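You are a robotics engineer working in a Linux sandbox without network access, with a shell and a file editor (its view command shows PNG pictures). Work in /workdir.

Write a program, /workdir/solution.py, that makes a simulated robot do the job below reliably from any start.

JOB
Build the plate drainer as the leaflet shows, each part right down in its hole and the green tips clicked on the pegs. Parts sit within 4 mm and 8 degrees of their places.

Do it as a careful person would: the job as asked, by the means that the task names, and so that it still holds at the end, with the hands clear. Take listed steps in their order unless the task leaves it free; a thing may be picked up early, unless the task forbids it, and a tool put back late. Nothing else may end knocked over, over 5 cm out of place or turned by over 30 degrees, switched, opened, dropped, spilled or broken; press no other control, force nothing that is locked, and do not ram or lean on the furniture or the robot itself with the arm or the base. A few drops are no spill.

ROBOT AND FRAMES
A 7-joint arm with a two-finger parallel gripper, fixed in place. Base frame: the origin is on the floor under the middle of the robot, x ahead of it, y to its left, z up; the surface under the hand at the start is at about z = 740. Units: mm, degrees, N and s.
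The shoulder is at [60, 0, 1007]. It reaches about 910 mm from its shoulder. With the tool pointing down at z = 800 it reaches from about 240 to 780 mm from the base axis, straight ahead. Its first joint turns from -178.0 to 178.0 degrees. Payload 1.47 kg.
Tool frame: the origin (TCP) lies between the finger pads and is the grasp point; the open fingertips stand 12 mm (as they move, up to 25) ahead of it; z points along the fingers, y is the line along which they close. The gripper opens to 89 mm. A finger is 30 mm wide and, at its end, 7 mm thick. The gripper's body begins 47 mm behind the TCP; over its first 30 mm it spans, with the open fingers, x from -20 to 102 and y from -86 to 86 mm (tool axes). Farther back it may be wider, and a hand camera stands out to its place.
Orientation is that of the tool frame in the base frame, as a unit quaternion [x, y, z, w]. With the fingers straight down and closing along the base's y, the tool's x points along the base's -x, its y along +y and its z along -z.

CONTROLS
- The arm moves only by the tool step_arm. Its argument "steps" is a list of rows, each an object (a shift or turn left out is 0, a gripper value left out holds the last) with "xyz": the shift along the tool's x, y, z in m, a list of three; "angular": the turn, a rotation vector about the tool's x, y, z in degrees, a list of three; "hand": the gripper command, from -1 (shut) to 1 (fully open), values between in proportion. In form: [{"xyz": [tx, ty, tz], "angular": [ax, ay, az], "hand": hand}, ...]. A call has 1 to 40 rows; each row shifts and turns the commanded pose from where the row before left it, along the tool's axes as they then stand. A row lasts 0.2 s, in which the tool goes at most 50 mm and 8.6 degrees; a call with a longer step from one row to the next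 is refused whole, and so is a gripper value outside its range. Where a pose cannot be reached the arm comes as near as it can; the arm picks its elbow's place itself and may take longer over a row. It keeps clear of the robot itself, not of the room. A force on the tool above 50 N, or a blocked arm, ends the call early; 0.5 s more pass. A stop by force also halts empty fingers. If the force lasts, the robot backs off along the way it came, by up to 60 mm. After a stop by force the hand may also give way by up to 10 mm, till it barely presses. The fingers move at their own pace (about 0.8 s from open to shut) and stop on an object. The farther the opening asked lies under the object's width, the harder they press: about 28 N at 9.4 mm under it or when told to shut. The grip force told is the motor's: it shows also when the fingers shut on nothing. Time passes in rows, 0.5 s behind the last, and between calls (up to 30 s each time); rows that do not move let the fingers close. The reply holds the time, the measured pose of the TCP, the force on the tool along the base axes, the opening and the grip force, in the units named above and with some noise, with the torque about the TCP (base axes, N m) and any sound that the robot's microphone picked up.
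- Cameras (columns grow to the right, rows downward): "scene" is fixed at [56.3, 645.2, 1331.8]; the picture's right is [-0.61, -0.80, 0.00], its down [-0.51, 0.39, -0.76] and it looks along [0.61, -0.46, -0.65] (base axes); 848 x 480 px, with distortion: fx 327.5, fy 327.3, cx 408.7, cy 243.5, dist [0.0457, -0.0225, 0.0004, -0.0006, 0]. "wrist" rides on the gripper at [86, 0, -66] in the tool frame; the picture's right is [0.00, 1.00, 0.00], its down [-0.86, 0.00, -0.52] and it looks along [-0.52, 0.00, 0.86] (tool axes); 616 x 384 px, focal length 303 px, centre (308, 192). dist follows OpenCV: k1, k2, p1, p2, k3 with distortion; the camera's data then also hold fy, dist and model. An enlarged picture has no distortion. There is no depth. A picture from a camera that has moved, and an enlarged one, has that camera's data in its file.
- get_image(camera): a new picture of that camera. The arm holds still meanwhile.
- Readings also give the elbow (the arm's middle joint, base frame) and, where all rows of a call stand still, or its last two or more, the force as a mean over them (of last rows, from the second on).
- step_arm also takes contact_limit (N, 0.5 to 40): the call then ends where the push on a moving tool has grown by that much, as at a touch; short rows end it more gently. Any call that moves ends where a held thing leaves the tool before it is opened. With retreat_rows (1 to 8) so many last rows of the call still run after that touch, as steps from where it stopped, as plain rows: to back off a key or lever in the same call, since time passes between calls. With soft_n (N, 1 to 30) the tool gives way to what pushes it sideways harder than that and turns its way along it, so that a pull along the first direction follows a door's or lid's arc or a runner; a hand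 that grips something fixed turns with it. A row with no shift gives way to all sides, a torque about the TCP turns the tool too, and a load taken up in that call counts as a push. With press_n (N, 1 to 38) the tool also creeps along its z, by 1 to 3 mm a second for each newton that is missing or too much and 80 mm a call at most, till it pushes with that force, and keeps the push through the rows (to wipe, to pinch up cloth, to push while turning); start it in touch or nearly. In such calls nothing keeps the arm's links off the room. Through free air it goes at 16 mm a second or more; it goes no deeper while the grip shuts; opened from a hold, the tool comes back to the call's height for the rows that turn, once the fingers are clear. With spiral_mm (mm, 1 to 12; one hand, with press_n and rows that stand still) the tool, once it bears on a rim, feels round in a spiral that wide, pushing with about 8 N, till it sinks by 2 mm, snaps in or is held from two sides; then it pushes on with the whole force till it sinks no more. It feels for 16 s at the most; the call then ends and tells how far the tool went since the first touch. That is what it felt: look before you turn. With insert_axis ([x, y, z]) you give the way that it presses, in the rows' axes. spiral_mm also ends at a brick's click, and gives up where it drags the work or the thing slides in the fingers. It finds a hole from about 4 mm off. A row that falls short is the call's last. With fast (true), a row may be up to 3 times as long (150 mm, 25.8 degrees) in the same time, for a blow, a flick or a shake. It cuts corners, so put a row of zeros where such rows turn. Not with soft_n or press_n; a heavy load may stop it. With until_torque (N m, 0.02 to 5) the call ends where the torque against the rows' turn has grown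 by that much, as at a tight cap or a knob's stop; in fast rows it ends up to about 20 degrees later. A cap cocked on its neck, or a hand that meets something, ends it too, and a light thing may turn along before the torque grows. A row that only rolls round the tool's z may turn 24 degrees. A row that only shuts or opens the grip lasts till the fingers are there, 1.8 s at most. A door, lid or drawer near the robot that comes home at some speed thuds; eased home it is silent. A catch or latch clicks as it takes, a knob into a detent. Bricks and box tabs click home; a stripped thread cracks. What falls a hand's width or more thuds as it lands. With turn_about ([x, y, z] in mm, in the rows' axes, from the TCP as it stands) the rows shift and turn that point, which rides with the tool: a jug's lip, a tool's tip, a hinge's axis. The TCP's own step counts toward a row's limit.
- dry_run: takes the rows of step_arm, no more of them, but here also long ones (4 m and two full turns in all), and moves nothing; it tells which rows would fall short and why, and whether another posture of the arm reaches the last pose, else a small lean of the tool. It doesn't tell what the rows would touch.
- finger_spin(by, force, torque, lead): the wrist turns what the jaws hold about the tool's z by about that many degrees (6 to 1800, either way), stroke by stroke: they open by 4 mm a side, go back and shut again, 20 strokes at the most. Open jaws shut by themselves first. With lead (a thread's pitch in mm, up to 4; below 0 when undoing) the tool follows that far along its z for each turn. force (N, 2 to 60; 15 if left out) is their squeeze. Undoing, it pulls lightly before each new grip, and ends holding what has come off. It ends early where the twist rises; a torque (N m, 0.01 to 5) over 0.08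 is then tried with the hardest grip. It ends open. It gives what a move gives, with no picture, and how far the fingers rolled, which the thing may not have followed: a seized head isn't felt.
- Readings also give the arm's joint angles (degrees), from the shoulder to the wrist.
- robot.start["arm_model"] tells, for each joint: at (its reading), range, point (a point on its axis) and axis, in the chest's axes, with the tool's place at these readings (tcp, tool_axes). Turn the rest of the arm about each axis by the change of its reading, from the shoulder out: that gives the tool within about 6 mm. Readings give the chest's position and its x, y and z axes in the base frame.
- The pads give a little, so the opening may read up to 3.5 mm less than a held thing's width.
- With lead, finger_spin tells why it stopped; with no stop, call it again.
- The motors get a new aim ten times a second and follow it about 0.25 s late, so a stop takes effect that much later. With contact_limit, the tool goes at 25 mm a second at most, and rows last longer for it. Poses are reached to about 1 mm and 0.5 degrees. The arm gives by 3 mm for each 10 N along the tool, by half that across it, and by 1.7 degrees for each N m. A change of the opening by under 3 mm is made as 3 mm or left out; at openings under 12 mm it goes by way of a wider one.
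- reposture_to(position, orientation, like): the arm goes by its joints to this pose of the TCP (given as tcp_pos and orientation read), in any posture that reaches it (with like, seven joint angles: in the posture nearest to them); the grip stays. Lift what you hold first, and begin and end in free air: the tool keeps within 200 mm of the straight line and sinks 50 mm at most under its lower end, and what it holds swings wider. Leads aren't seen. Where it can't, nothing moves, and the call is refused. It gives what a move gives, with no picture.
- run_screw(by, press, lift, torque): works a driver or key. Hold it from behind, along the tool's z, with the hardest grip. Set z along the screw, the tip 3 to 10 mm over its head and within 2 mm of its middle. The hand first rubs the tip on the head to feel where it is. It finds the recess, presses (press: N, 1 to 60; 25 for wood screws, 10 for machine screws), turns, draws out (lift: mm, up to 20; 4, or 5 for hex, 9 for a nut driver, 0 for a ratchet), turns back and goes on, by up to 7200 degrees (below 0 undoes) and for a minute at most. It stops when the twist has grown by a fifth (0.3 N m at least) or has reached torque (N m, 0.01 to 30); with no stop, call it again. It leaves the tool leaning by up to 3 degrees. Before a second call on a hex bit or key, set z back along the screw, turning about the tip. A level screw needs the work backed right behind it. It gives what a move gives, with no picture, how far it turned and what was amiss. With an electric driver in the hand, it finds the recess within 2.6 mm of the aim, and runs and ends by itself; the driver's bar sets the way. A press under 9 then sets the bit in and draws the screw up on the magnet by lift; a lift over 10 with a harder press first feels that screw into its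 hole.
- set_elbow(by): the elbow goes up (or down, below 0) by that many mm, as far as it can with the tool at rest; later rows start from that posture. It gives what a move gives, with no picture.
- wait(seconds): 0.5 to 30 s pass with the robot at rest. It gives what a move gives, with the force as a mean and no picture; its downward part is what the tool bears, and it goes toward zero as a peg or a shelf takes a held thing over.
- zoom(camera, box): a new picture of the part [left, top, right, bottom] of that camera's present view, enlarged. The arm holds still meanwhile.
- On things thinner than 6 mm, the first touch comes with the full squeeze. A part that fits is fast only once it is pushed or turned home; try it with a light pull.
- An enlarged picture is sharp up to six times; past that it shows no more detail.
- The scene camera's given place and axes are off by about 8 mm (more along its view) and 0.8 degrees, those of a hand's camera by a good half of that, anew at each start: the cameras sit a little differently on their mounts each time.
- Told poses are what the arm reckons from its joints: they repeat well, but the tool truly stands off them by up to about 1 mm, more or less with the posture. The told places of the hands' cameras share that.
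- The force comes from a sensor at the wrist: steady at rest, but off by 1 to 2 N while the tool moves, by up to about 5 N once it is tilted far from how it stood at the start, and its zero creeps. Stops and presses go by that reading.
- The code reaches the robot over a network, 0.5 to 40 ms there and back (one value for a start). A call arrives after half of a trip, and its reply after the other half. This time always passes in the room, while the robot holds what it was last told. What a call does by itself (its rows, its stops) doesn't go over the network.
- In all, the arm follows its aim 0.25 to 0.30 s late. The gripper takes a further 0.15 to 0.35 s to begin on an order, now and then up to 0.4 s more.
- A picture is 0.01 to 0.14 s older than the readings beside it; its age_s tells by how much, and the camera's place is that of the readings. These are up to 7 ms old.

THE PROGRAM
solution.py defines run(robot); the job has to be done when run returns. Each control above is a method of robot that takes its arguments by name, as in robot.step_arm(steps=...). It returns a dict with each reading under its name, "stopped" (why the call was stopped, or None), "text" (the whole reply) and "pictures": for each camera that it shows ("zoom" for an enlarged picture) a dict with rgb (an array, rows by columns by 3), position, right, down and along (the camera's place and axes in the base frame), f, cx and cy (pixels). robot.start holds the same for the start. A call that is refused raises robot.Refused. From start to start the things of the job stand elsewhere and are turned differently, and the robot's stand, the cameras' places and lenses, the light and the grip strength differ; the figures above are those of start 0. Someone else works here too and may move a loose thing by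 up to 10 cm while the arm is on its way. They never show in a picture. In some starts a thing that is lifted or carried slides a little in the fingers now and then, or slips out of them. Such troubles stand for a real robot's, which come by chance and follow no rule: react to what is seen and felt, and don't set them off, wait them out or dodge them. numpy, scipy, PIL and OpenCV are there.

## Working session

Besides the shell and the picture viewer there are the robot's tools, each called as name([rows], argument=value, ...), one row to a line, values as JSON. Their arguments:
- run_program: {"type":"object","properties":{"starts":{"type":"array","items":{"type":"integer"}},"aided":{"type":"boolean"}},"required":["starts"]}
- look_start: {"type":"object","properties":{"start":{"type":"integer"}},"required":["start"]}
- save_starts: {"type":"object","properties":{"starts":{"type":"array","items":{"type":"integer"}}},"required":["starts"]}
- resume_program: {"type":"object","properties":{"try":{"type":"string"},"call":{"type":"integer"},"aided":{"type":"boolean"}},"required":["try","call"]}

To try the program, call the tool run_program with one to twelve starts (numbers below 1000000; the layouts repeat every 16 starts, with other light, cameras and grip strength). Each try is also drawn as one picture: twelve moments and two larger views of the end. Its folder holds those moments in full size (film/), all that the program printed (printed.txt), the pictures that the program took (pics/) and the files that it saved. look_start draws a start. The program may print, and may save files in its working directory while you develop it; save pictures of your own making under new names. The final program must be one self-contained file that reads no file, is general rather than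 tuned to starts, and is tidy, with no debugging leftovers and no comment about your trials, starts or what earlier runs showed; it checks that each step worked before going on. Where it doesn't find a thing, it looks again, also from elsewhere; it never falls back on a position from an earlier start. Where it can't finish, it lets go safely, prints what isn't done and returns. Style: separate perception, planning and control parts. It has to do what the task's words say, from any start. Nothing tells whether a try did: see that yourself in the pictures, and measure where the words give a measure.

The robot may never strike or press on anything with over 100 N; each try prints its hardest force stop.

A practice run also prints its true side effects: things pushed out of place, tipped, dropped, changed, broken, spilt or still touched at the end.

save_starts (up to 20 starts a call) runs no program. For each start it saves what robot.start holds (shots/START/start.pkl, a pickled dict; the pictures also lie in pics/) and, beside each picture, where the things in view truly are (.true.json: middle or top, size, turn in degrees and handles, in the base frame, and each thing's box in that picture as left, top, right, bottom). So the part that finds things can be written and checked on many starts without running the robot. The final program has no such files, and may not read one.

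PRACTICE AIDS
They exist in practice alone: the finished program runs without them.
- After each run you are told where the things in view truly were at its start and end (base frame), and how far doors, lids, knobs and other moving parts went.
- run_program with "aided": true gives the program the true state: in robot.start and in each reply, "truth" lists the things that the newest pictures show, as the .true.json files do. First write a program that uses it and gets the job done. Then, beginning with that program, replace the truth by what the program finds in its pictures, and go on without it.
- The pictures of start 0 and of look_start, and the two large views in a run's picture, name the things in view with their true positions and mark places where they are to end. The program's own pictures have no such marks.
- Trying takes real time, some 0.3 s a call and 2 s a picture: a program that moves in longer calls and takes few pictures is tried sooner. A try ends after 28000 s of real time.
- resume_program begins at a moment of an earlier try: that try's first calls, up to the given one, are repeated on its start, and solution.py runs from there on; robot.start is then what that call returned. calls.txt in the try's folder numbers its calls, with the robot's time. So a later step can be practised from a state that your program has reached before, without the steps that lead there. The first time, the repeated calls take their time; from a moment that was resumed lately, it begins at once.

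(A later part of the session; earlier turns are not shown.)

```bash
cd /workdir && cat src/40_planning.py
```

```text
# =============================================================================
# Planning
# =============================================================================

STAND_OFF = 70.0
LOOK_GAP = 24.0
EASY, AWKWARD = 3.0, 7.0


class Kinematics:
    """The arm's joints, to tell beforehand which poses it reaches at ease."""

    def __init__(self, start):
        model, chest = start["arm_model"], pose_from(start["chest axes"], start["chest position"])
        self.zero, self.limits = np.array(model["at"]), np.array(model["range"])
        self.points = place(chest, model["point"])
        self.axes = unit(np.array(model["axis"]) @ chest[:3, :3].T)
        self.home = chest @ pose_from(model["tool_axes"], model["tcp"])
        self.shoulder = self.points[0]

    def forward(self, joints):
        """The tool's poses, and the joints' axes and points."""
        moved, axes, points = np.tile(np.eye(4), (len(joints), 1, 1)), [], []
        for axis, point, angles in zip(self.axes, self.points, (joints - self.zero).T):
            axes.append(moved[:, :3, :3] @ axis)
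            points.append(place(moved, point))
            moved = moved @ shift(point) @ turn(axis, angles) @ shift(-point)
        return moved @ self.home, np.stack(axes, 1), np.stack(points, 1)

    def bearing(self, tools):
        return heading(origin(tools) - self.shoulder)

    def twist(self, tools):
        """How far the hand is turned from having its camera outward."""
        return wrap(yaw_and_lean(tools)[0] - self.bearing(tools))

    def solve(self, tools):
        """Joint angles with the elbow up, the strain of each posture (inf: out of reach), and
        balls round the forearm."""
        joints = np.tile([0.0, 10, 0, 100, 0, 80, 0], (len(tools), 1))
        joints[:, 0], joints[:, 6] = self.bearing(tools), -self.twist(tools)
        for step in range(30):
            poses, axes, points = self.forward(joints)
            miss = np.hstack([(origin(tools) - origin(poses)) / 5, turn_of(tools @ inverse(poses))])
            slopes = np.concatenate([np.radians(np.cross(axes, origin(poses)[:, None] - points)) / 5, axes], 2)
            elbow_up = np.eye(7)[2] * (0.01 if step < 20 else 0.0)
            matrix = slopes @ np.swapaxes(slopes, 1, 2) + np.diag(elbow_up + (0.02 if step < 8 else 0.002))
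            change = np.linalg.solve(matrix, slopes @ miss[..., None] - (elbow_up * joints)[..., None])[..., 0]
            joints += change / np.maximum(1, abs(change).max(1, keepdims=True) / 25)
            joints = np.clip(joints, self.limits[:, 0] + 4, self.limits[:, 1] - 4)
            joints[:, 3] = np.clip(joints[:, 3], 34, 168)
        strain = (np.maximum(0, 55 - joints[:, 3]) / 10 + np.maximum(0, joints[:, 3] - 150) / 10
                  + np.maximum(0, abs(joints[:, 6]) - 110) / 25 + np.maximum(0, abs(joints[:, 4]) - 60) / 40
                  + np.maximum(0, 25 - joints[:, 5]) / 25 + abs(joints[:, 2]) / 40)
        strain[length(miss) > 0.3] = np.inf
        forearm = np.stack([points[:, 4] + (points[:, 3] - points[:, 4]) * share for share in (0, 0.2, 0.4)], 1)
        return joints, strain, forearm


def yaw_and_lean(tools):
    """A tool's orientation as a heading with the fingers down, then a lean (a rotation vector)."""
    lean = swing(-Z, axis_z(tools))
    return heading((turn(-lean) @ tools)[..., :3, 0]), lean


def tool_poses(positions, yaws, leans):
    return shift(positions) @ turn(leans) @ turn(Z, yaws) @ DOWN


def straight(start, goal, step=45.0, spin=None):
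    """Poses along a straight way, without the first. The hand turns by spin, else the short way."""
    (yaw, lean), (last_yaw, last_lean) = yaw_and_lean(start), yaw_and_lean(goal)
    spin = wrap(last_yaw - yaw) if spin is None else spin
    way = origin(goal) - origin(start)
    count = int(max(length(way) / step, (abs(spin) + length(last_lean - lean)) / 8.0)) + 1
    shares = np.arange(1, count + 1)[:, None] / count
    return tool_poses(origin(start) + shares * way, yaw + shares[:, 0] * spin, lean + shares * (last_lean - lean))


def looking_at(target, distances, yaws, tilts):
    """Tool poses that have the target in the middle of what the camera sees beyond the fingers."""
    tools = turn(Z, yaws) @ DOWN @ turn(Y, tilts)
    spots = np.asarray(distances, float)[..., None] * unit(np.array([0, -0.16, 1.0]))
    return shift(target - origin(tools @ CAMERA_IN_TOOL @ shift(spots))) @ tools


def box_edges(boxes, step):
    points = []
    for low, high in boxes:
        grid = lattice(*[span(a, b, step) for a, b in zip(low, high)])
        points.append(grid[(np.isclose(grid, low) | np.isclose(grid, high)).sum(1) >= 2])
    return np.vstack(points)


class Slab:
    """A box-shaped obstacle."""

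    def __init__(self, pose, low, high):
        self.pose, self.low, self.high = pose, np.array(low, float), np.array(high, float)

    def distance(self, points):
        return box_distance(place(inverse(self.pose), points), self.low, self.high)


class Part:
    """One part: where it is, and the seat it has been put in."""

    def __init__(self, kind, pose):
        self.kind, self.pose, self.seat = kind, pose, None
        self.seen_closely = False

    @property
    def upright(self):
        return axis_z(self.pose)[2] > 0.9

    @property
    def in_holder(self):
        return self.kind in HELD_UPRIGHT and self.upright

    @property
    def middle(self):
        return place(self.pose, self.kind.middle)

    def balls(self):
        return np.column_stack([place(self.pose, self.kind.balls[:, :3]), self.kind.balls[:, 3]])


class Room:
    """What is known of the table and the things on it."""

    def __init__(self, kinematics, level):
        self.kinematics = kinematics
        self.board = None
        self.table_level = level
        self.supports, self.fixtures, self.parts = [], [], []
        self.column = Slab(shift(kinematics.shoulder), (-85, -85, -400), (85, 85, 90))

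    def slabs(self):
        table = Slab(np.eye(4), (-3000, -3000, 0), (3000, 3000, self.table_level))
        return [table, self.column] + self.supports + self.fixtures

    def level_at(self, points):
        """The height of what a thing at these places would rest on."""
        levels = np.full(points.shape[:-1], self.table_level)
        for slab in self.supports:
            local = place(inverse(slab.pose), points)[..., :2]
            inside = ((local > slab.low[:2]) & (local < slab.high[:2])).all(-1)
            levels = np.where(inside, np.maximum(levels, slab.pose[2, 3] + slab.high[2]), levels)
        return levels

    def spots(self, centre, radius, step):
        """Places round the centre at which a thing may rest; near a step, on both levels."""
        offsets = lattice(span(-radius, radius, step), span(-radius, radius, step), [0])
        spots = centre + offsets[length(offsets) <= radius]
        levels = self.level_at(spots + circle(step + 4, 0, 6)[:, None])
        low, high = (np.column_stack([spots[:, :2], level]) for level in (levels.min(0), levels.max(0)))
        return np.vstack([low, high[high[:, 2] > low[:, 2]]])

    def is_taken(self, kind, pose):
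        """Whether a part at this pose would lie in one that is known."""
        balls, others = Part(kind, pose).balls(), self.balls()
        gaps = length(balls[:, None, :3] - others[:, :3]) - balls[:, 3:] - others[:, 3]
        return (gaps < -4).any() or (gaps < 3).any(1).mean() > 0.5

    def is_open(self, points):
        """Which points lie clear of all that is known, and no higher over it than a part can reach."""
        heights = points[..., 2] - self.level_at(points)
        open_ = (heights > -3) & (heights < 130)
        balls = self.balls()
        open_[open_] = (length(points[open_][:, None] - balls[:, :3]) > balls[:, 3] + 3).all(1)
        return open_

    def balls(self, but=None):
        return np.vstack([np.zeros((0, 4))] + [part.balls() for part in self.parts if part is not but])

    def drift_zones(self, but):
        """The space in which tall loose things may stand by now if someone has moved them."""
        return [Slab(shift(part.middle * (1, 1, 0)), (-125, -125, 0), (125, 125, part.balls()[:, 2].max() + 5))
                for part in self.parts if part is not but and part.seat is None and part.kind in (POT, INSERT)]

    def hand_clearance(self, tools, opening, but=None):
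        """The least gap between the hand and everything else. All but the pads count 3 mm larger."""
        boxes = np.concatenate([finger_boxes(opening), BODY_BOXES])
        boxes[2:] += np.array([[-3.0], [3.0]])
        points = place(tools, np.vstack([box_edges(boxes[:2], 8.0), box_edges(boxes[2:], 40.0)]))
        gaps = np.min([slab.distance(points).min(-1) for slab in self.slabs()], axis=0)
        balls = self.balls(but)
        balls = balls[length(balls[:, None, :3] - origin(tools)).min(1) < 220]
        if len(balls):
            local = place(inverse(tools), balls[:, :3])
            for low, high in boxes:
                gaps = np.minimum(gaps, (box_distance(local, low, high) - balls[:, 3]).min(-1))
        return gaps

    def ball_clearance(self, centres, radii, but=None, zones=()):
        """The least gap between each set of balls and everything else."""
        gaps = np.min([(slab.distance(centres) - radii).min(-1) for slab in self.slabs() + list(zones)], axis=0)
        balls = self.balls(but)
        for index, some in enumerate(centres):
            near = balls[length(balls[:, :3] - some.mean(0)) < 150]
            if len(near):
                gaps[index] = min(gaps[index], ((length(near[:, None, :3] - some) - radii).T - near[:, 3]).min())
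        return gaps

    def clearance(self, tools, opening, held, in_tool, zones=()):
        """The least gap between the hand, with the part that it may hold, and everything else."""
        gaps = self.hand_clearance(tools, opening, held)
        if held:
            centres = place(tools @ in_tool, held.kind.balls[:, :3])
            gaps = np.minimum(gaps, self.ball_clearance(centres, held.kind.balls[:, 3], held, zones))
        return gaps

    def arm_strain(self, tools, but=None):
        """The cost of holding the tool there: inf if it is out of reach or the forearm hits something."""
        _, strain, forearm = self.kinematics.solve(tools)
        strain[self.ball_clearance(forearm, 55.0, but) < 5] = np.inf
        return strain

    def costs(self, ways, opening, but=None, least=0.8):
        """The cost of each way, given as a few tool poses that must all be free and in reach."""
        costs = np.where((axis_z(ways[:, 0])[:, 2] < 0.1) & (abs(self.kinematics.twist(ways[:, 0])) < 165),
                         0.0, np.inf)
        for stage in range(ways.shape[1]):
            open_ = np.isfinite(costs)
            if open_.any():
                gaps = self.hand_clearance(shift(1.5 * Z) @ ways[open_, stage], opening, but)
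                costs[open_] += np.where(gaps < least, np.inf, np.maximum(0, 8 - gaps) / 8)
        open_ = np.isfinite(costs)
        if open_.any():
            strain = self.arm_strain(ways[open_].reshape(-1, 4, 4), but)
            costs[open_] += strain.reshape(-1, ways.shape[1]).max(1)
        return costs

    def way_out(self, tool, opening, held, in_tool):
        """The shift that draws a part out of its holder, or from among what it lies in, so that it can be lifted."""
        if held.in_holder:
            return 30 * axis_z(held.pose)

        def freedom(way):
            path = np.vstack([span(0.1, 1, 0.07)[:, None] * way, way + np.outer(span(6, 90, 6), Z)])
            return min(0.5, self.clearance(shift(path) @ tool, opening, held, in_tool).min()) - length(way[:2]) / 100

        if freedom(30 * Z) > 0:
            return 30 * Z
        directions = np.vstack([circle(1, 1.5, 8), circle(1, 0.4, 12), np.outer((1, -1), axis_z(held.pose))])
        return max([30 * Z] + [reach * way for way in unit(directions) for reach in (25, 50, 90) if way[2] > -0.1],
                   key=freedom)

    def route(self, start, twist, goal, opening, held=None, in_tool=None):
        """The lowest free way from start to goal, as legs of tool poses; or None."""
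        kinematics = self.kinematics
        spin = kinematics.twist(goal) - twist + wrap(kinematics.bearing(goal) - kinematics.bearing(start))

        def clearance(tools, zones=()):
            return self.clearance(tools, opening, held, in_tool, zones)

        def raised(pose, level, inward):
            toward = (kinematics.shoulder - origin(pose)) * (1, 1, 0)
            return shift(Z * max(0, level - pose[2, 3]) + unit(toward) * inward * (length(toward) > 550)) @ pose

        at_ends = clearance(np.stack([start, goal]))
        lowest = min(start[2, 3], goal[2, 3])
        for zones in (self.drift_zones(held), ()):
            for level, inward in lattice(lowest + np.arange(0, 330, 30), (0, 90)):
                first, last = raised(start, level, inward), raised(goal, level, inward)
                legs = [straight(start, first, 12.0), straight(first, last, 20.0, spin), straight(last, goal, 12.0)]
                poses = np.concatenate(legs)
                needed = np.minimum(10, np.minimum(*(gap - 0.5 + length(origin(poses) - origin(end)) / 5
                                                     for gap, end in zip(at_ends, (start, goal)))))
                crossing = np.repeat([False, True, False], [len(leg) for leg in legs])
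                ahead = (length(origin(poses) - origin(start)) > 70) & (abs(kinematics.twist(poses)) < 165)
                if ((clearance(poses[crossing], zones) >= needed[crossing]).all()
                        and (clearance(poses[~crossing]) >= needed[~crossing]).all()
                        and np.isfinite(self.arm_strain(np.r_[poses[ahead][::2], [goal]], held)).all()):
                    legs = [straight(start, first), straight(first, last, spin=spin), straight(last, goal)]
                    return [leg for leg, (a, b) in zip(legs, ((start, first), (first, last), (last, goal)))
                            if not np.allclose(a, b)]
        return None

    def viewpoint(self, tool, target, distance, opening, earlier=()):
        """A tool pose from which the camera sees the target: near the present one, but from
        another direction than the earlier ones."""
        yaws, tilts, ranges = lattice(np.arange(0, 360, 20), (-15, 0, 15, 30), (distance, distance + 70)).T
        tools = looking_at(target, ranges, yaws, tilts)
        sights = target - origin(tools @ CAMERA_IN_TOOL)
        costs = (self.costs(tools[:, None], opening, least=25.0) + (ranges - distance) / 70
                 + abs(self.kinematics.twist(tools) - self.kinematics.twist(tool)) / 120 + abs(tilts - 5) / 60)
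        for eye in earlier:
            costs += np.maximum(0, 35 - angle_between(sights, target - eye)) / 6
        return tools[costs.argmin()] if np.isfinite(costs.min()) else None


class Plan:
    """How a part is picked up; with a stopover, it is put down there to be taken anew."""

    def __init__(self, cost=np.inf, grasp=None, tool=None):
        self.cost, self.grasp, self.tool, self.stopover = cost, grasp, tool, None


class Planner:
    """Chooses how to hold one part."""

    def __init__(self, room, part):
        self.room, self.part, self.known = room, part, {}

    def hold(self, pose, grasp, lift=40.0, least=0.8):
        """The cheapest way to have the part at that pose in this grasp, lift included."""
        key = (pose.tobytes(), grasp)
            room, kind = self.room, self.part.kind
            tools = pose @ kind.spins @ grasp.pose
            ways = np.stack([tools, tools @ shift(-35 * Z), tools @ shift(-STAND_OFF * Z), shift(lift * Z) @ tools], 1)
            costs = room.costs(ways, grasp.opening, self.part, least)
            eyes = origin(ways[:, -1] @ CAMERA_IN_TOOL)
            for foot in place(pose, kind.feet) + (lift - LOOK_GAP) * Z:
                sights = foot + span(0.1, 0.9, 0.05)[:, None] * (eyes - foot)[:, None]
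                costs += 1.0 * (room.ball_clearance(sights, 5.0, self.part) < 0)
            self.known[key] = Plan(costs.min(), grasp, tools[costs.argmin()])

    def carry(self, start, goal, lift=40.0):
        """The cheapest grasp that suits both poses."""
        best = Plan()
        for grasp in self.part.kind.grasps:
            if grasp.cost >= best.cost:
                break
            pick = self.hold(start, grasp)
            if grasp.cost + pick.cost < best.cost:
                cost = grasp.cost + pick.cost + self.hold(goal, grasp, lift).cost
                best = Plan(cost, grasp, pick.tool) if cost < best.cost else best
        return best

    def free_spot(self):
        """A roomy place on the mat, in easy reach."""
        room, mat = self.room, self.room.supports[0]
        spots = place(mat.pose, lattice(*(span(-half + 90, half - 90, 25) for half in MAT_HALF), [0]))
        gaps = room.ball_clearance((spots + 15 * Z)[:, None] + circle(70, 0, 16), 0.0, self.part)
        gaps = np.minimum(gaps, room.ball_clearance((spots + 15 * Z)[:, None], 0.0, self.part))
        reach = length((spots - room.kinematics.shoulder)[:, :2])
        return spots[(abs(reach - 520) / 100 + length(spots - self.part.middle) / 400 - np.minimum(gaps, 14)).argmin()]

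    def over_free_spot(self, pose):
        """The pose shifted to rest with its lowest point on a free spot."""
        kind = self.part.kind
        lowest = (place(pose, kind.balls[:, :3])[:, 2] - kind.balls[:, 3]).min()
        return shift(self.free_spot() - (*place(pose, kind.middle)[:2], lowest)) @ pose

    def plan(self, home, lift):
        part, kind = self.part, self.part.kind
        if kind is PEG and not part.upright:
            end_for_end = part.pose @ shift(kind.height * Z) @ DOWN
            part.pose = min((part.pose, end_for_end), key=lambda pose: self.carry(pose, home, lift).cost)
        best = self.carry(part.pose, home, lift)
        if best.cost > AWKWARD:
            spot = shift(self.free_spot())
            # Fingers that reach under a thin part have to let go of it a little above the mat.
            flat = shift((0, 0, 0 if kind.round else 9)) @ spot @ turn(Z, np.arange(0, 360, 45)) @ kind.lying
            for stopover in [spot @ kind.standing] * (kind.round and kind is not PEG) + list(flat):
                cost = self.carry(self.over_free_spot(stopover), home, lift).cost
                if cost < best.cost - AWKWARD / 2:
                    first = self.carry(part.pose, stopover)
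                    if cost + first.cost < best.cost:
                        best, first.stopover = first, stopover
                        best.cost += cost
        if best.grasp is None:
            # Wherever it topples from a free spot, it will be easier to take than here.
            stopover = self.over_free_spot(part.pose)
            best = self.carry(part.pose, stopover)
            best.stopover, best.cost = stopover, best.cost + 5 * AWKWARD
        return best
```

```bash
cd /workdir && cat src/50_control.py src/60_job.py
```

```text
# =============================================================================
# Control
# =============================================================================

GIVE = 0.7  # mm that the arm yields to each newton, pressing down


class Arm:
    """Moves the tool and the fingers, and keeps track of the commanded pose."""

    def __init__(self, robot):
        self.robot, self.reply = robot, robot.start
        self.aim, self.snaps, self.unloaded = self.pose, 0, 0.0

    @property
    def pose(self):
        pose = shift(self.reply["tcp_pos"])
        pose[:3, :3] = Rotation.from_quat(self.reply["orientation"]).as_matrix()
        return pose

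    @property
    def opening(self):
        return self.reply["width"]

    def step(self, rows, **options):
        self.reply = self.robot.step_arm(steps=rows, **options)
        self.snaps += "snap" in (self.reply.get("heard") or "")
        return not self.reply["stopped"]

    def is_at(self, goal):
        miss = inverse(goal) @ self.pose
        return length(origin(miss)) < 4 and length(turn_of(miss)) < 2

    def follow(self, poses, **options):
        """Goes through the poses; False if something stopped the arm."""
        moves = inverse(np.concatenate([self.aim[None], poses[:-1]])) @ poses
        rows = [{"xyz": (origin(move) / 1000).tolist(), "angular": turn_of(move).tolist()} for move in moves]
        for first in range(0, len(rows), 40):
            if not self.step(rows[first:first + 40], **options):
                self.aim = self.pose
                return False
        # The commanded pose isn't told; lean the reckoning of it toward the readings.
        miss = inverse(poses[-1]) @ self.pose
        share = 0.3 if length(origin(miss)) < 1.5 else 1.0
        self.aim = poses[-1] @ shift(share * origin(miss)) @ turn(share * turn_of(miss))
        return True

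    def move(self, goal, step=45.0, **options):
        return self.follow(straight(self.aim, goal, step), **options)

    def reposture(self, goal, joints):
        """Takes the posture nearest to these joint angles, if the arm can."""
        try:
            self.reply = self.robot.reposture_to(position=origin(goal).tolist(), like=joints.tolist(),
                                                 orientation=Rotation.from_matrix(goal[:3, :3]).as_quat().tolist())
        except self.robot.Refused:
            self.reply = self.robot.set_elbow(by=200)
        self.aim = self.pose

    def tare(self):
        self.unloaded = self.reply["wrist_force"][2]

    def press(self, force, way):
        """Creeps down till the tool pushes with the force or has gone at least that way."""
        level, axis = self.pose[2, 3], self.aim[:3, :3].T @ -Z
        for _ in range(4):
            free = self.step([{}] * int(np.clip(5 + way / 2.5, 6, 40)), insert_axis=axis.tolist(),
                             press_n=float(np.clip(force + self.unloaded, 1, 38)))
            push = self.reply["wrist_force"][2] - self.unloaded
            if not free or push > 0.75 * force or level - self.pose[2, 3] > way:
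                break
        self.aim = shift((self.pose[2, 3] - GIVE * max(0.0, push) - self.aim[2, 3]) * Z) @ self.aim

    def ease(self):
        """Takes the push off, and with it the bend that it has put into the arm."""
        self.press(1.5, 5.0)

    def grip(self, opening):
        self.step([{"hand": float(np.clip(2 * opening / WIDEST - 1, -1, 1))}])
        return self.opening


class Lost(Trouble):
    """A part isn't where it was thought to be."""

    def __init__(self, part):
        super().__init__(f"the {part.kind.name} was lost")
        self.part = part


class Mover:
    """Moves the hand through the room, with or without a part in it."""

    def __init__(self, robot):
        self.arm = Arm(robot)
        self.kinematics = Kinematics(robot.start)
        self.room = Room(self.kinematics, TABLE_GUESS)
        self.held = self.grasp = self.in_tool = None

    @property
    def held_pose(self):
        return self.arm.pose @ self.in_tool

    def check_hold(self):
        if self.held and self.arm.reply["stopped"]:
            self.arm.grip(0.0)
        if self.held and self.arm.opening < 0.7 * self.grasp.width:
            part, self.held = self.held, None
            part.pose = self.held_pose
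            raise Lost(part)

    def carry(self, goal, step=45.0, **options):
        """A short straight move with a part in the fingers."""
        self.arm.move(goal, step, **options)
        self.check_hold()

    def follow_route(self, goal):
        arm = self.arm
        twist, wrist = self.kinematics.twist(arm.aim), -arm.reply["joint angles"][6]
        legs = self.room.route(arm.aim, wrist + wrap(twist - wrist), goal, arm.opening, self.held, self.in_tool)
        for leg in legs or ():
            arm.follow(leg)
            self.check_hold()
            if not arm.is_at(leg[-1]):
                return False
        return legs is not None

    def straighten(self, allowed):
        """The upper arm winds round as the arm works. Past the allowed angle it is unwound, high over the table."""
        kinematics = self.kinematics
        if abs(self.arm.reply["joint angles"][2]) > allowed:
            above = shift(kinematics.shoulder) @ turn(Z, kinematics.bearing(self.arm.aim)) @ shift((430, 0, 80)) @ DOWN
            if not self.follow_route(above):
                self.arm.move(shift((above[2, 3] - self.arm.aim[2, 3]) * Z) @ self.arm.aim)
            self.arm.reposture(above, kinematics.solve(above[None])[0][0])
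            self.check_hold()

    def travel(self, goal):
        if self.held is None:
            self.straighten(75)
        if not self.follow_route(goal):
            self.straighten(0)
            if not self.follow_route(goal):
                raise Trouble("the hand finds no way to its goal")


class Camera:
    """The camera on the hand."""

    def __init__(self, robot, arm):
        self.robot, self.arm = robot, arm
        self.error, self.white = np.eye(4), np.ones(3, np.float32)
        self.whole = View(robot.start["pictures"]["wrist"], self, arm.opening)

    def look(self):
        return View(self.robot.get_image(camera="wrist")["pictures"]["wrist"], self, self.arm.opening)

    def look_at(self, points, margin):
        """An enlarged picture that holds the points and margin mm round them."""
        local = place(inverse(self.arm.pose @ CAMERA_IN_TOOL @ self.error), points)
        pixels, rim = self.whole.pixels(local), margin * self.whole.focal / np.maximum(local[:, 2:], 30)
        size = np.array(self.whole.rgb.shape[1::-1], float)
        low, high = np.clip((pixels - rim).min(0), 0, size), np.clip((pixels + rim).max(0), 0, size)
        share = max(((high - low) / size).max(), 1 / 6)
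        if share > 0.9:
            return self.look()
        corner = np.clip((low + high - size * share) / 2, 0, size * (1 - share))
        reply = self.robot.zoom(camera="wrist", box=[round(v) for v in (*corner, *(corner + size * share))])
        return View(reply["pictures"]["zoom"], self, self.arm.opening)


# =============================================================================
# The job
# =============================================================================

TOUCH, FEEL, FIRM_FEEL = 6.0, 4.0, 7.0
PUSHES, CLICK_PUSHES, FINGERTIP_PUSHES = (8.0, 14.0), (14.0, 17.0, 20.0), (16.0, 22.0, 28.0, 34.0)
PROUD = 2.4
# How far to the side of a mouth a part is tried; before each group of tries there is a new look.
PECKS = [[(0, 0)], [(0, 0)] * 2] + [points[:, :2] for points in (circle(0.7, 0, 3), circle(1.3, 0, 3), -circle(1.3, 0, 3))]
# Where to look for parts, in the board's frame: the mat's ends, then the rest of the table.
AREAS = [(-10, -320), (-10, 310), (200, -380), (-60, 0), (200, 380), (0, -560), (0, 560)]


class Surveyor(Mover):
    """Carries the camera about and keeps the room's picture up to date."""

    def __init__(self, robot):
        super().__init__(robot)
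        self.start = robot.start
        self.camera = Camera(robot, self.arm)

    def reach_viewpoint(self, tool):
        try:
            self.travel(tool)
        except Trouble:
            return False
        return True

    def look_from_round(self, target, distance, count, margin=None):
        views = []
        for _ in range(count):
            tool = self.room.viewpoint(self.arm.aim, target, distance, self.arm.opening,
                                       [origin(view.pose) for view in views])
            if tool is not None and self.reach_viewpoint(tool):
                views.append(self.camera.look_at(target[None], margin) if margin else self.camera.look())
        return views

    def find_board(self):
        room, level = self.room, TABLE_GUESS + MAT_THICKNESS + BOARD_THICKNESS
        # Until the table has been seen, the hand stays above anything that may stand on it.
        room.fixtures = [Slab(shift((0, 0, level)), (-3000, -3000, -50), (3000, 3000, 110))]
        self.arm.grip(12.0)
        seen = recognise_board(self.camera.whole, level)
        hints = [spot for name in ("wrist", "scene") for spot in wood_centres(self.start["pictures"][name], level)]
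        hints += [place(shift(self.kinematics.shoulder * (1, 1, 0)) @ turn(Z, bearing), (470, 0, level))
                  for bearing in (0, 40, 80, 120, -40, -80, -120)]
        while seen is None and hints:
            spot = hints.pop(0)
            if length((spot - self.kinematics.shoulder)[:2]) < 750:
                for view in self.look_from_round(spot, 380, 1):
                    seen = recognise_board(view, level)
        if seen is None:
            raise Trouble("the board was not found")
        board, side, sightings = seen[0], np.sign(self.kinematics.twist(self.arm.aim)), []
        for twist, tilt, distance in ((120, 0, 350), (75, 25, 450), (25, -12, 340), (-15, 20, 260), (-70, 5, 400),
                                      (-20, 0, 380), (20, 15, 300), (50, 0, 400)):
            tool = looking_at(origin(board), distance, self.kinematics.bearing(board) + side * twist, tilt)
            if len(sightings) < 5 and np.isfinite(room.costs(tool[None, None], 12.0)[0]) and self.reach_viewpoint(tool):
                view = self.camera.look()
                seen = recognise_board(view, level)
                sightings += [(view, *seen[1:])] if seen else []
        if len(sightings) < 3:
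            raise Trouble("the board's holes show in too few pictures")
        views = [sighting[0] for sighting in sightings]
        self.camera.white = white_of(views)
        room.board = calibrate(sightings, board, self.camera)
        for view in views:
            view.forget()
        return views

    def map_table(self, views):
        """Enters the table, the mat, the board and the leaflet's stand in the room."""
        room, board = self.room, self.room.board
        room.table_level = board[2, 3] - BOARD_THICKNESS - MAT_THICKNESS
        room.supports = [Slab(find_mat(views, board).pose, (*-MAT_HALF, -MAT_THICKNESS), (*MAT_HALF, 0)),
                         Slab(board, (*-BOARD_HALF, -BOARD_THICKNESS), (*BOARD_HALF, 0))]
        leaflet = find_leaflet(views, board)
        if leaflet.quality > GOOD_FIT:
            room.fixtures.append(Slab(leaflet.pose, (-LEAFLET_HALF - 5, -10, -150),
                                      (LEAFLET_HALF + 5, LEAFLET_HEIGHT + 5, 5)))
        else:
            room.fixtures.append(Slab(board, (BOARD_HALF[0] + 45, -250, -50), (500, 250, 260)))

    def missing(self, kind):
        return KIT[kind] - sum(part.kind is kind for part in self.room.parts)

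    def is_new(self, fit, least=GOOD_FIT):
        return fit.quality > least and fit.views >= 2 and not self.room.is_taken(fit.kind, fit.pose)

    def spot_parts(self, kind, views, centre, radius, step, in_holder=False):
        """Fits of a kind that stand or lie round the centre, the best first."""
        room = self.room
        spots = room.spots(centre, radius, step * (2 if kind is POT else 1))
        square = heading(room.board[:3, 0]) + np.array([0, 90])
        guesses = resting_poses(kind, views, spots, kind.standing, [0] if kind.round else square)
        floor = room.table_level + MAT_THICKNESS + HOLDER_HEIGHT if in_holder else None
        if in_holder and not kind.round:
            return find_racked_hoops(views, guesses, floor)
        if not in_holder:
            guesses = np.r_[guesses, resting_poses(kind, views, spots, kind.lying, np.arange(0, 360, 15))]
        return discover(kind, views, guesses, step / (1 if kind is POT else 2), 2 * self.missing(kind) + 2, floor)

    def spot_askew(self, kind, views, centre, radius):
        """Fits of a kind that lie any way at all round the centre, as after a fall."""
        if not len(kind.shank) or len(views) < 2:
            return []
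        shanks = np.concatenate([shanks_between(*pair) for pair in combinations(views, 2)])
        shanks = shanks[length((origin(shanks) - centre)[:, :2]) < radius + 40]
        shanks = shanks[self.room.is_open(origin(shanks))]
        guesses = askew_poses(kind, views, shanks) if len(shanks) else shanks
        points = place(guesses, kind.balls[::4, :3])
        guesses = guesses[(points[..., 2] > self.room.level_at(points) - 8).all(1)]
        return discover(kind, views, guesses, 3.5, 5, askew=True)

    def survey(self):
        room = self.room
        self.map_table(self.find_board())
        seen = {}
        for kind in (PEG, INSERT, POT, TIP, LOW_HOOP):
            for area in AREAS if kind.round else AREAS[1::-1] + AREAS[2:]:
                if self.missing(kind):
                    centre = place(room.board, (*area, 0))
                    if area not in seen:
                        seen[area] = self.look_from_round(centre, 380, 3)
                    radius = 300 if kind.round else 170
                    for fit in self.spot_parts(kind, seen[area], centre, radius, 6.0, kind in HELD_UPRIGHT):
                        if self.missing(fit.kind) and (self.is_new(fit) or not kind.round):
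                            room.parts.append(Part(fit.kind, fit.pose))
        # Now that it is known what stands on the table, the hand may go down between.
        del room.fixtures[0]
        for part in room.parts:
            if part.in_holder:
                half = abs(part.kind.feet).max(0)[:2] + (11 if part.kind.round else 17)
                foot = shift(origin(part.pose)) @ turn(Z, heading(part.pose[:3, 0]))
                room.fixtures.append(Slab(foot, (*-half, 0), (*half, HOLDER_HEIGHT)))

    def hunt(self, kind, near):
        """Looks for a missing part, first near a place and then all over the table."""
        room = self.room
        centres = [near] + sorted(place(room.board, [(*area, 0) for area in AREAS]), key=lambda c: length(c - near))
        for index, centre in enumerate(centres):
            centre, radius = np.array([*centre[:2], room.board[2, 3]]), 220 if index else 170
            views = self.look_from_round(centre, 380 if index else 320, 3)
            fits = self.spot_parts(kind, views, centre, radius, 6.0) + self.spot_askew(kind, views, centre, radius)
            fits = sorted((fit for fit in fits if self.is_new(fit, GOOD_FIT - 0.1)), key=lambda fit: -fit.quality)
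            tried = []
            for fit in fits:
                part = Part(kind, fit.pose)
                if len(tried) < 3 and all(length(part.middle - middle) > 15 for middle in tried):
                    tried.append(part.middle)
                    if self.inspect(part, views):
                        room.parts.append(part)
                        return

    def relocate(self, part):
        self.room.parts.remove(part)
        self.hunt(part.kind, part.middle)

    def inspect(self, part, earlier=()):
        """Looks closely from two sides at how a part lies; False if it isn't there."""
        kind = part.kind
        views = self.look_from_round(part.middle, 220 + kind.size, 2, kind.size + 20)
        fits = self.spot_parts(kind, views, part.middle, 12, 4.0)
        askew = best_fit(kind, views + list(earlier), part.pose[None], 2.5, (5, 5, 5, 8, 8, 8))
        askew = refine(kind, views, askew.pose, (1, 1, 1, 2, 2, 2))
        fit = fits[0] if fits and fits[0].quality > askew.quality - 0.05 else askew
        part.pose, part.seen_closely = fit.pose, True
        return fit.quality > GOOD_FIT and fit.views > 0

    def confirm(self, part):
        """Takes a last look at a part from where the hand is, and at the hoops that lean beside it."""
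        views = [self.camera.look_at(part.balls()[:, :3], 20.0)]
        for other in self.room.parts:
            if (other is not part and other.in_holder and other.seat is None and not other.kind.round
                    and length(other.middle - part.middle) < 55):
                fit = fit_in_holder(other.kind, views, other.pose)
                other.pose = fit.pose if fit.quality > GOOD_FIT + 0.1 else other.pose
        fit = (fit_in_holder if part.in_holder else fit_at_rest)(part.kind, views, part.pose)
        if fit.quality < GOOD_FIT - 0.1 or not fit.views:
            raise Lost(part)
        part.pose = fit.pose
```

```bash
cd /workdir && cat src/70_build.py
```

```text
class Builder(Surveyor):
    """Fetches the parts and puts them in their seats."""

    def __init__(self, robot):
        super().__init__(robot)
        self.seats = leaflet_steps()

    def mouth_of(self, seat):
        """The frame of a seat's mouth, upright."""
        host = seat.host.part.pose if seat.host else self.room.board
        return shift(place(host, seat.mouth)) @ turn(Z, heading(self.room.board[:3, 0]))

    def home_of(self, seat):
        return self.mouth_of(seat) @ shift(-seat.depth * Z)

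    # ---- taking and leaving

    def choose(self, seat):
        """A loose part for the seat, and how to take it: the nearest, unless another is much easier."""
        if self.missing(seat.kind):
            self.hunt(seat.kind, origin(self.arm.aim))
        loose = [part for part in self.room.parts if part.kind is seat.kind and part.seat is None]
        best = None, Plan()
        for part in sorted(loose, key=lambda part: (not part.upright, length(part.middle - origin(self.room.board)))):
            if not (part.upright or part.seen_closely or self.inspect(part)):
                raise Lost(part)
            plan = Planner(self.room, part).plan(self.home_of(seat), seat.depth + LOOK_GAP)
            best = (part, plan) if plan.cost < best[1].cost else best
            if plan.cost < EASY:
                break
        if best[0] is None:
            raise Trouble(f"no {seat.kind.name} could be {'reached' if loose else 'found'}")
        return best

    def close_in(self, tool, part, grasp):
        """Brings the open fingers round a part; False if they meet something on the way."""
        arm = self.arm
        if not arm.move(tool @ shift(-40 * Z), contact_limit=TOUCH):
            return False
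        if grasp.width > 12 or self.room.hand_clearance(shift(-2.5 * Z) @ tool[None], grasp.opening, part)[0] > 0:
            return arm.move(tool, 10.0, contact_limit=TOUCH)
        # A thin part that lies flat is only gripped well with the fingertips right down on its support.
        arm.tare()
        if not arm.move(shift(3 * Z) @ tool, 10.0, contact_limit=TOUCH):
            return False
        arm.press(2.0, 7.0)
        return True

    def take(self, part, plan):
        """Picks a part up; False if a last look shows that the fingers have no room there."""
        arm, grasp = self.arm, plan.grasp
        in_part = inverse(part.pose) @ plan.tool
        self.straighten(40)
        arm.grip(grasp.opening)
        self.travel(plan.tool @ shift(-STAND_OFF * Z))
        self.confirm(part)
        tool = part.pose @ in_part
        if self.room.hand_clearance(shift(2 * Z) @ tool @ shift(np.outer((0, -20, -40), Z)), grasp.opening, part).min() < 0:
            return False
        if not (self.close_in(tool, part, grasp) and abs(arm.grip(0.0) - grasp.width + 1) < 3):
            arm.grip(grasp.opening)
            arm.move(tool @ shift(-STAND_OFF * Z))
            raise Lost(part)
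        # The fingers draw the part to their middle; across them it stays where it was.
        self.in_tool = shift(origin(inverse(arm.pose) @ tool) * (1, 0, 1)) @ inverse(in_part)
        self.held, self.grasp = part, grasp
        self.carry(shift(self.room.way_out(arm.aim, grasp.width, part, self.in_tool)) @ arm.aim, 10.0)
        return True

    def let_go(self):
        arm = self.arm
        self.held.pose, self.held.seen_closely, self.held = self.held_pose, False, None
        arm.grip(self.grasp.opening)
        arm.move(arm.aim @ shift(-STAND_OFF * Z), 20.0)

    def best_spin(self, pose, lift):
        """The turn of the held part about its own axis that suits that pose best, or None if none does."""
        grasp = Grasp(inverse(self.in_tool), self.grasp.width, self.grasp.opening)
        plan = Planner(self.room, self.held).hold(pose, grasp, lift, least=-3.0)
        return inverse(pose) @ plan.tool @ self.in_tool if np.isfinite(plan.cost) else None

    def put_down(self, pose):
        spin = self.best_spin(pose, 40.0)
        pose = pose if spin is None else pose @ spin
        self.travel(shift(LOOK_GAP * Z) @ pose @ inverse(self.in_tool))
        self.arm.tare()
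        self.look_in_hand([self.camera.look_at(self.held_points(), 10.0)])
        self.carry(shift(6 * Z) @ pose @ inverse(self.in_tool), contact_limit=TOUCH)
        self.arm.press(2.5, 20.0)
        self.check_hold()
        self.let_go()

    def set_aside(self):
        """Lowers the held part on a free spot as it hangs, and returns it."""
        part = self.held
        self.put_down(Planner(self.room, part).over_free_spot(self.held_pose))
        return part

    # ---- seating

    def held_points(self):
        return place(self.held_pose, self.held.kind.balls[:, :3])

    def look_in_hand(self, views, doubt=1.0):
        """Finds how the held part lies in the fingers."""
        tool, pose = self.arm.pose, self.held_pose
        rod, across = pose[:3, :3] @ self.grasp.rod, tool[:3, 1]
        pads = pose_from([rod, across, np.cross(rod, across)], place(pose, self.grasp.point))
        fit = fit_in_hand(self.held.kind, views, pose, pads, doubt)
        if fit.quality < GOOD_FIT + 0.05:
            fit = fit_in_hand(self.held.kind, views + [self.camera.look()], pose, pads, doubt)
        self.in_tool = inverse(tool) @ fit.pose
        return fit

    def look_at_mouth(self, seat, views):
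        if seat.host is None:
            fit = refine(BOARD, views, self.room.board, (2, 2, 0.7, 0.01, 0.01, 0.1), self.mouth_of(seat))
            return shift(place(fit.pose, seat.mouth)) @ turn(Z, heading(fit.pose[:3, 0]))
        host = seat.host.part
        host.pose = refine(host.kind, views, host.pose, (0.7, 0.7, 0.3, 1.5, 1.5, 0.01), shift(origin(host.pose)),
                           floor=self.room.board[2, 3], reaches=(4, 3, 2, 1.2, 0.8)).pose
        return self.mouth_of(seat)

    def line_up(self, seat, mouth, doubt):
        """Holds the part over the mouth and looks at both, anew if the part has slid far in the fingers.
        Returns the mouth's frame and the part's turn in it."""
        kind = self.held.kind
        for _ in range(3):
            spin = self.best_spin(self.home_of(seat), seat.depth + LOOK_GAP)
            if spin is None:
                raise Lost(self.set_aside())
            self.travel(mouth @ shift(LOOK_GAP * Z) @ spin @ inverse(self.in_tool))
            expected = self.held_points()
            ends = np.vstack([place(mouth, kind.feet), place(self.held_pose, kind.feet)])
            views = [self.camera.look_at(np.vstack([ends, expected]), 14.0)]
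            if kind is PEG:
                views.append(self.camera.look_at(ends, 14.0))
            self.look_in_hand(views, doubt)
            if length(self.held_points() - expected).max() < 8:
                break
        return self.look_at_mouth(seat, views), spin

    def sunk(self, mouth):
        """How far the held part is in the mouth."""
        return -place(inverse(mouth) @ self.held_pose, self.held.kind.feet)[:, 2].min()

    def push_home(self, seat, mouth, snaps):
        """Pushes a part that has entered its seat; tells whether it is felt, or a tip heard, to be right down."""
        arm = self.arm

        def is_home():
            return arm.snaps > snaps if seat.kind is TIP else self.sunk(mouth) > seat.depth - PROUD

        if seat.depth - self.sunk(mouth) > 40:
            arm.move(shift((self.sunk(mouth) - seat.depth + 5) * Z) @ arm.aim, 10.0, contact_limit=TOUCH)
        for force in CLICK_PUSHES if seat.kind is TIP else PUSHES:
            arm.press(force, seat.depth - self.sunk(mouth) + 3)
            if is_home():
                break
        arm.ease()
        return is_home()

    def insert(self, seat):
        """Brings the held part over its seat and feels its way in; tells whether it was felt to be right down."""
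        arm, mouth, doubt, snaps = self.arm, self.mouth_of(seat), 1.0, self.arm.snaps
        for asides in PECKS:
            mouth, spin = self.line_up(seat, mouth, doubt)
            arm.tare()
            for aside in asides:
                for height in (10, 5, 2.5):
                    self.carry(mouth @ shift((*aside, height)) @ spin @ inverse(self.in_tool))
                arm.press(FIRM_FEEL if seat.kind is TIP else FEEL, 8.0)
                self.check_hold()
                if self.sunk(mouth) > 3.5 or arm.snaps > snaps:
                    home = self.push_home(seat, mouth, snaps)
                    # A tip that sticks on its peg would draw the peg out if it were lifted again.
                    least = 0.0 if seat.kind is TIP else 0.55 * seat.depth
                    if arm.snaps > snaps or least < self.sunk(mouth) < seat.depth + 8:
                        return home
                if seat.host is None and self.sunk(mouth) < 6:
                    # It stands on the board, which tells how far it sticks out of the fingers.
                    self.in_tool, doubt = inverse(arm.pose) @ shift(self.sunk(mouth) * Z) @ self.held_pose, 0.3
                self.carry(shift((10 + max(0.0, self.sunk(mouth))) * Z) @ arm.pose)
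        raise Lost(self.set_aside())

    def click_with_fingertips(self, seat):
        """Pushes on a tip that the grip alone did not click; tells whether it is down now."""
        arm, snaps, part = self.arm, self.arm.snaps, seat.part
        on_top = Grasp(shift((TIP.height + 12) * Z) @ DOWN @ shift(-fingertip(0.0) * Z), 0.0, 0.0)
        arm.grip(0.0)
        self.travel(Planner(self.room, part).hold(self.home_of(seat) @ shift(8 * Z), on_top).tool)
        arm.tare()
        arm.press(FEEL, 30.0)
        for force in FINGERTIP_PUSHES:
            arm.press(force, 5.0)
            top = place(arm.pose, fingertip(0.0) * Z)[2] - place(self.home_of(seat), TIP.height * Z)[2]
            if arm.snaps > snaps or top < 0:
                break
        arm.ease()
        arm.move(shift(STAND_OFF * Z) @ arm.aim, 20.0)
        return arm.snaps > snaps or abs(top) < PROUD

    def rise_in_seat(self, seat, views):
        """How far the pictures show a part to stand proud of its seat; inf if they don't show it there."""
        part, home = seat.part, self.home_of(seat)
        pivot = shift(origin(seat.host.part.pose) - origin(home)) @ home if seat.host else home
        floor = None if seat.kind is TIP else self.mouth_of(seat)[2, 3]
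        down, free = (fit_in_seat(part.kind, views, home, pivot, floor, rise) for rise in (0, 20))
        fit = down if down.quality > free.quality - 0.03 else free
        if fit.quality < GOOD_FIT - 0.1:
            return np.inf
        part.pose = fit.pose
        return fit.pose[2, 3] - home[2, 3]

    def check_seat(self, seat, allowed):
        """Looks whether a part is down in its seat to within so many mm: from here, and if in doubt from
        two more sides."""
        part = seat.part
        rise = self.rise_in_seat(seat, [self.camera.look_at(part.balls()[:, :3], 15.0)])
        if rise > allowed:
            rise = self.rise_in_seat(seat, self.look_from_round(part.middle, 200 + part.kind.size, 2,
                                                                part.kind.size + 15))
        if rise == np.inf:
            raise Lost(part)
        return rise <= allowed

    def try_seat(self, seat):
        """One go at a seat; tells whether it is filled now."""
        part, plan = self.choose(seat)
        if not self.take(part, plan):
            return False
        if plan.stopover is not None:
            self.put_down(plan.stopover)
            return False
        try:
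            felt_home = self.insert(seat)
            self.let_go()
        except Lost:
            # If it has slipped out right over its seat, it may have dropped in.
            if length((part.middle - origin(self.home_of(seat)))[:2]) > 8:
                raise
            felt_home = False
            self.arm.move(self.arm.aim @ shift(-STAND_OFF * Z), 20.0)
        part.seat, seat.part = seat, part
        if seat.kind is not TIP:
            return self.check_seat(seat, 2 * PROUD if felt_home else PROUD)
        for _ in range(3):
            self.check_seat(seat, seat.depth + 3)
            if felt_home or self.click_with_fingertips(seat):
                return True
        raise Trouble(f"{seat.name} does not click")

    def fill(self, seat):
        lost = None
        for _ in range(8):
            if seat.part:
                seat.part.seat, seat.part = None, None
            if lost:
                self.relocate(lost)
            try:
                if self.try_seat(seat):
                    return
                lost = None
            except Lost as trouble:
                lost = trouble.part
        raise Trouble(f"{seat.name} could not be put in")

    def build(self):
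        self.survey()
        for seat in self.seats:
            self.fill(seat)
        self.arm.move(shift(60 * Z) @ self.arm.aim)


def run(robot):
    Builder(robot).build()
```

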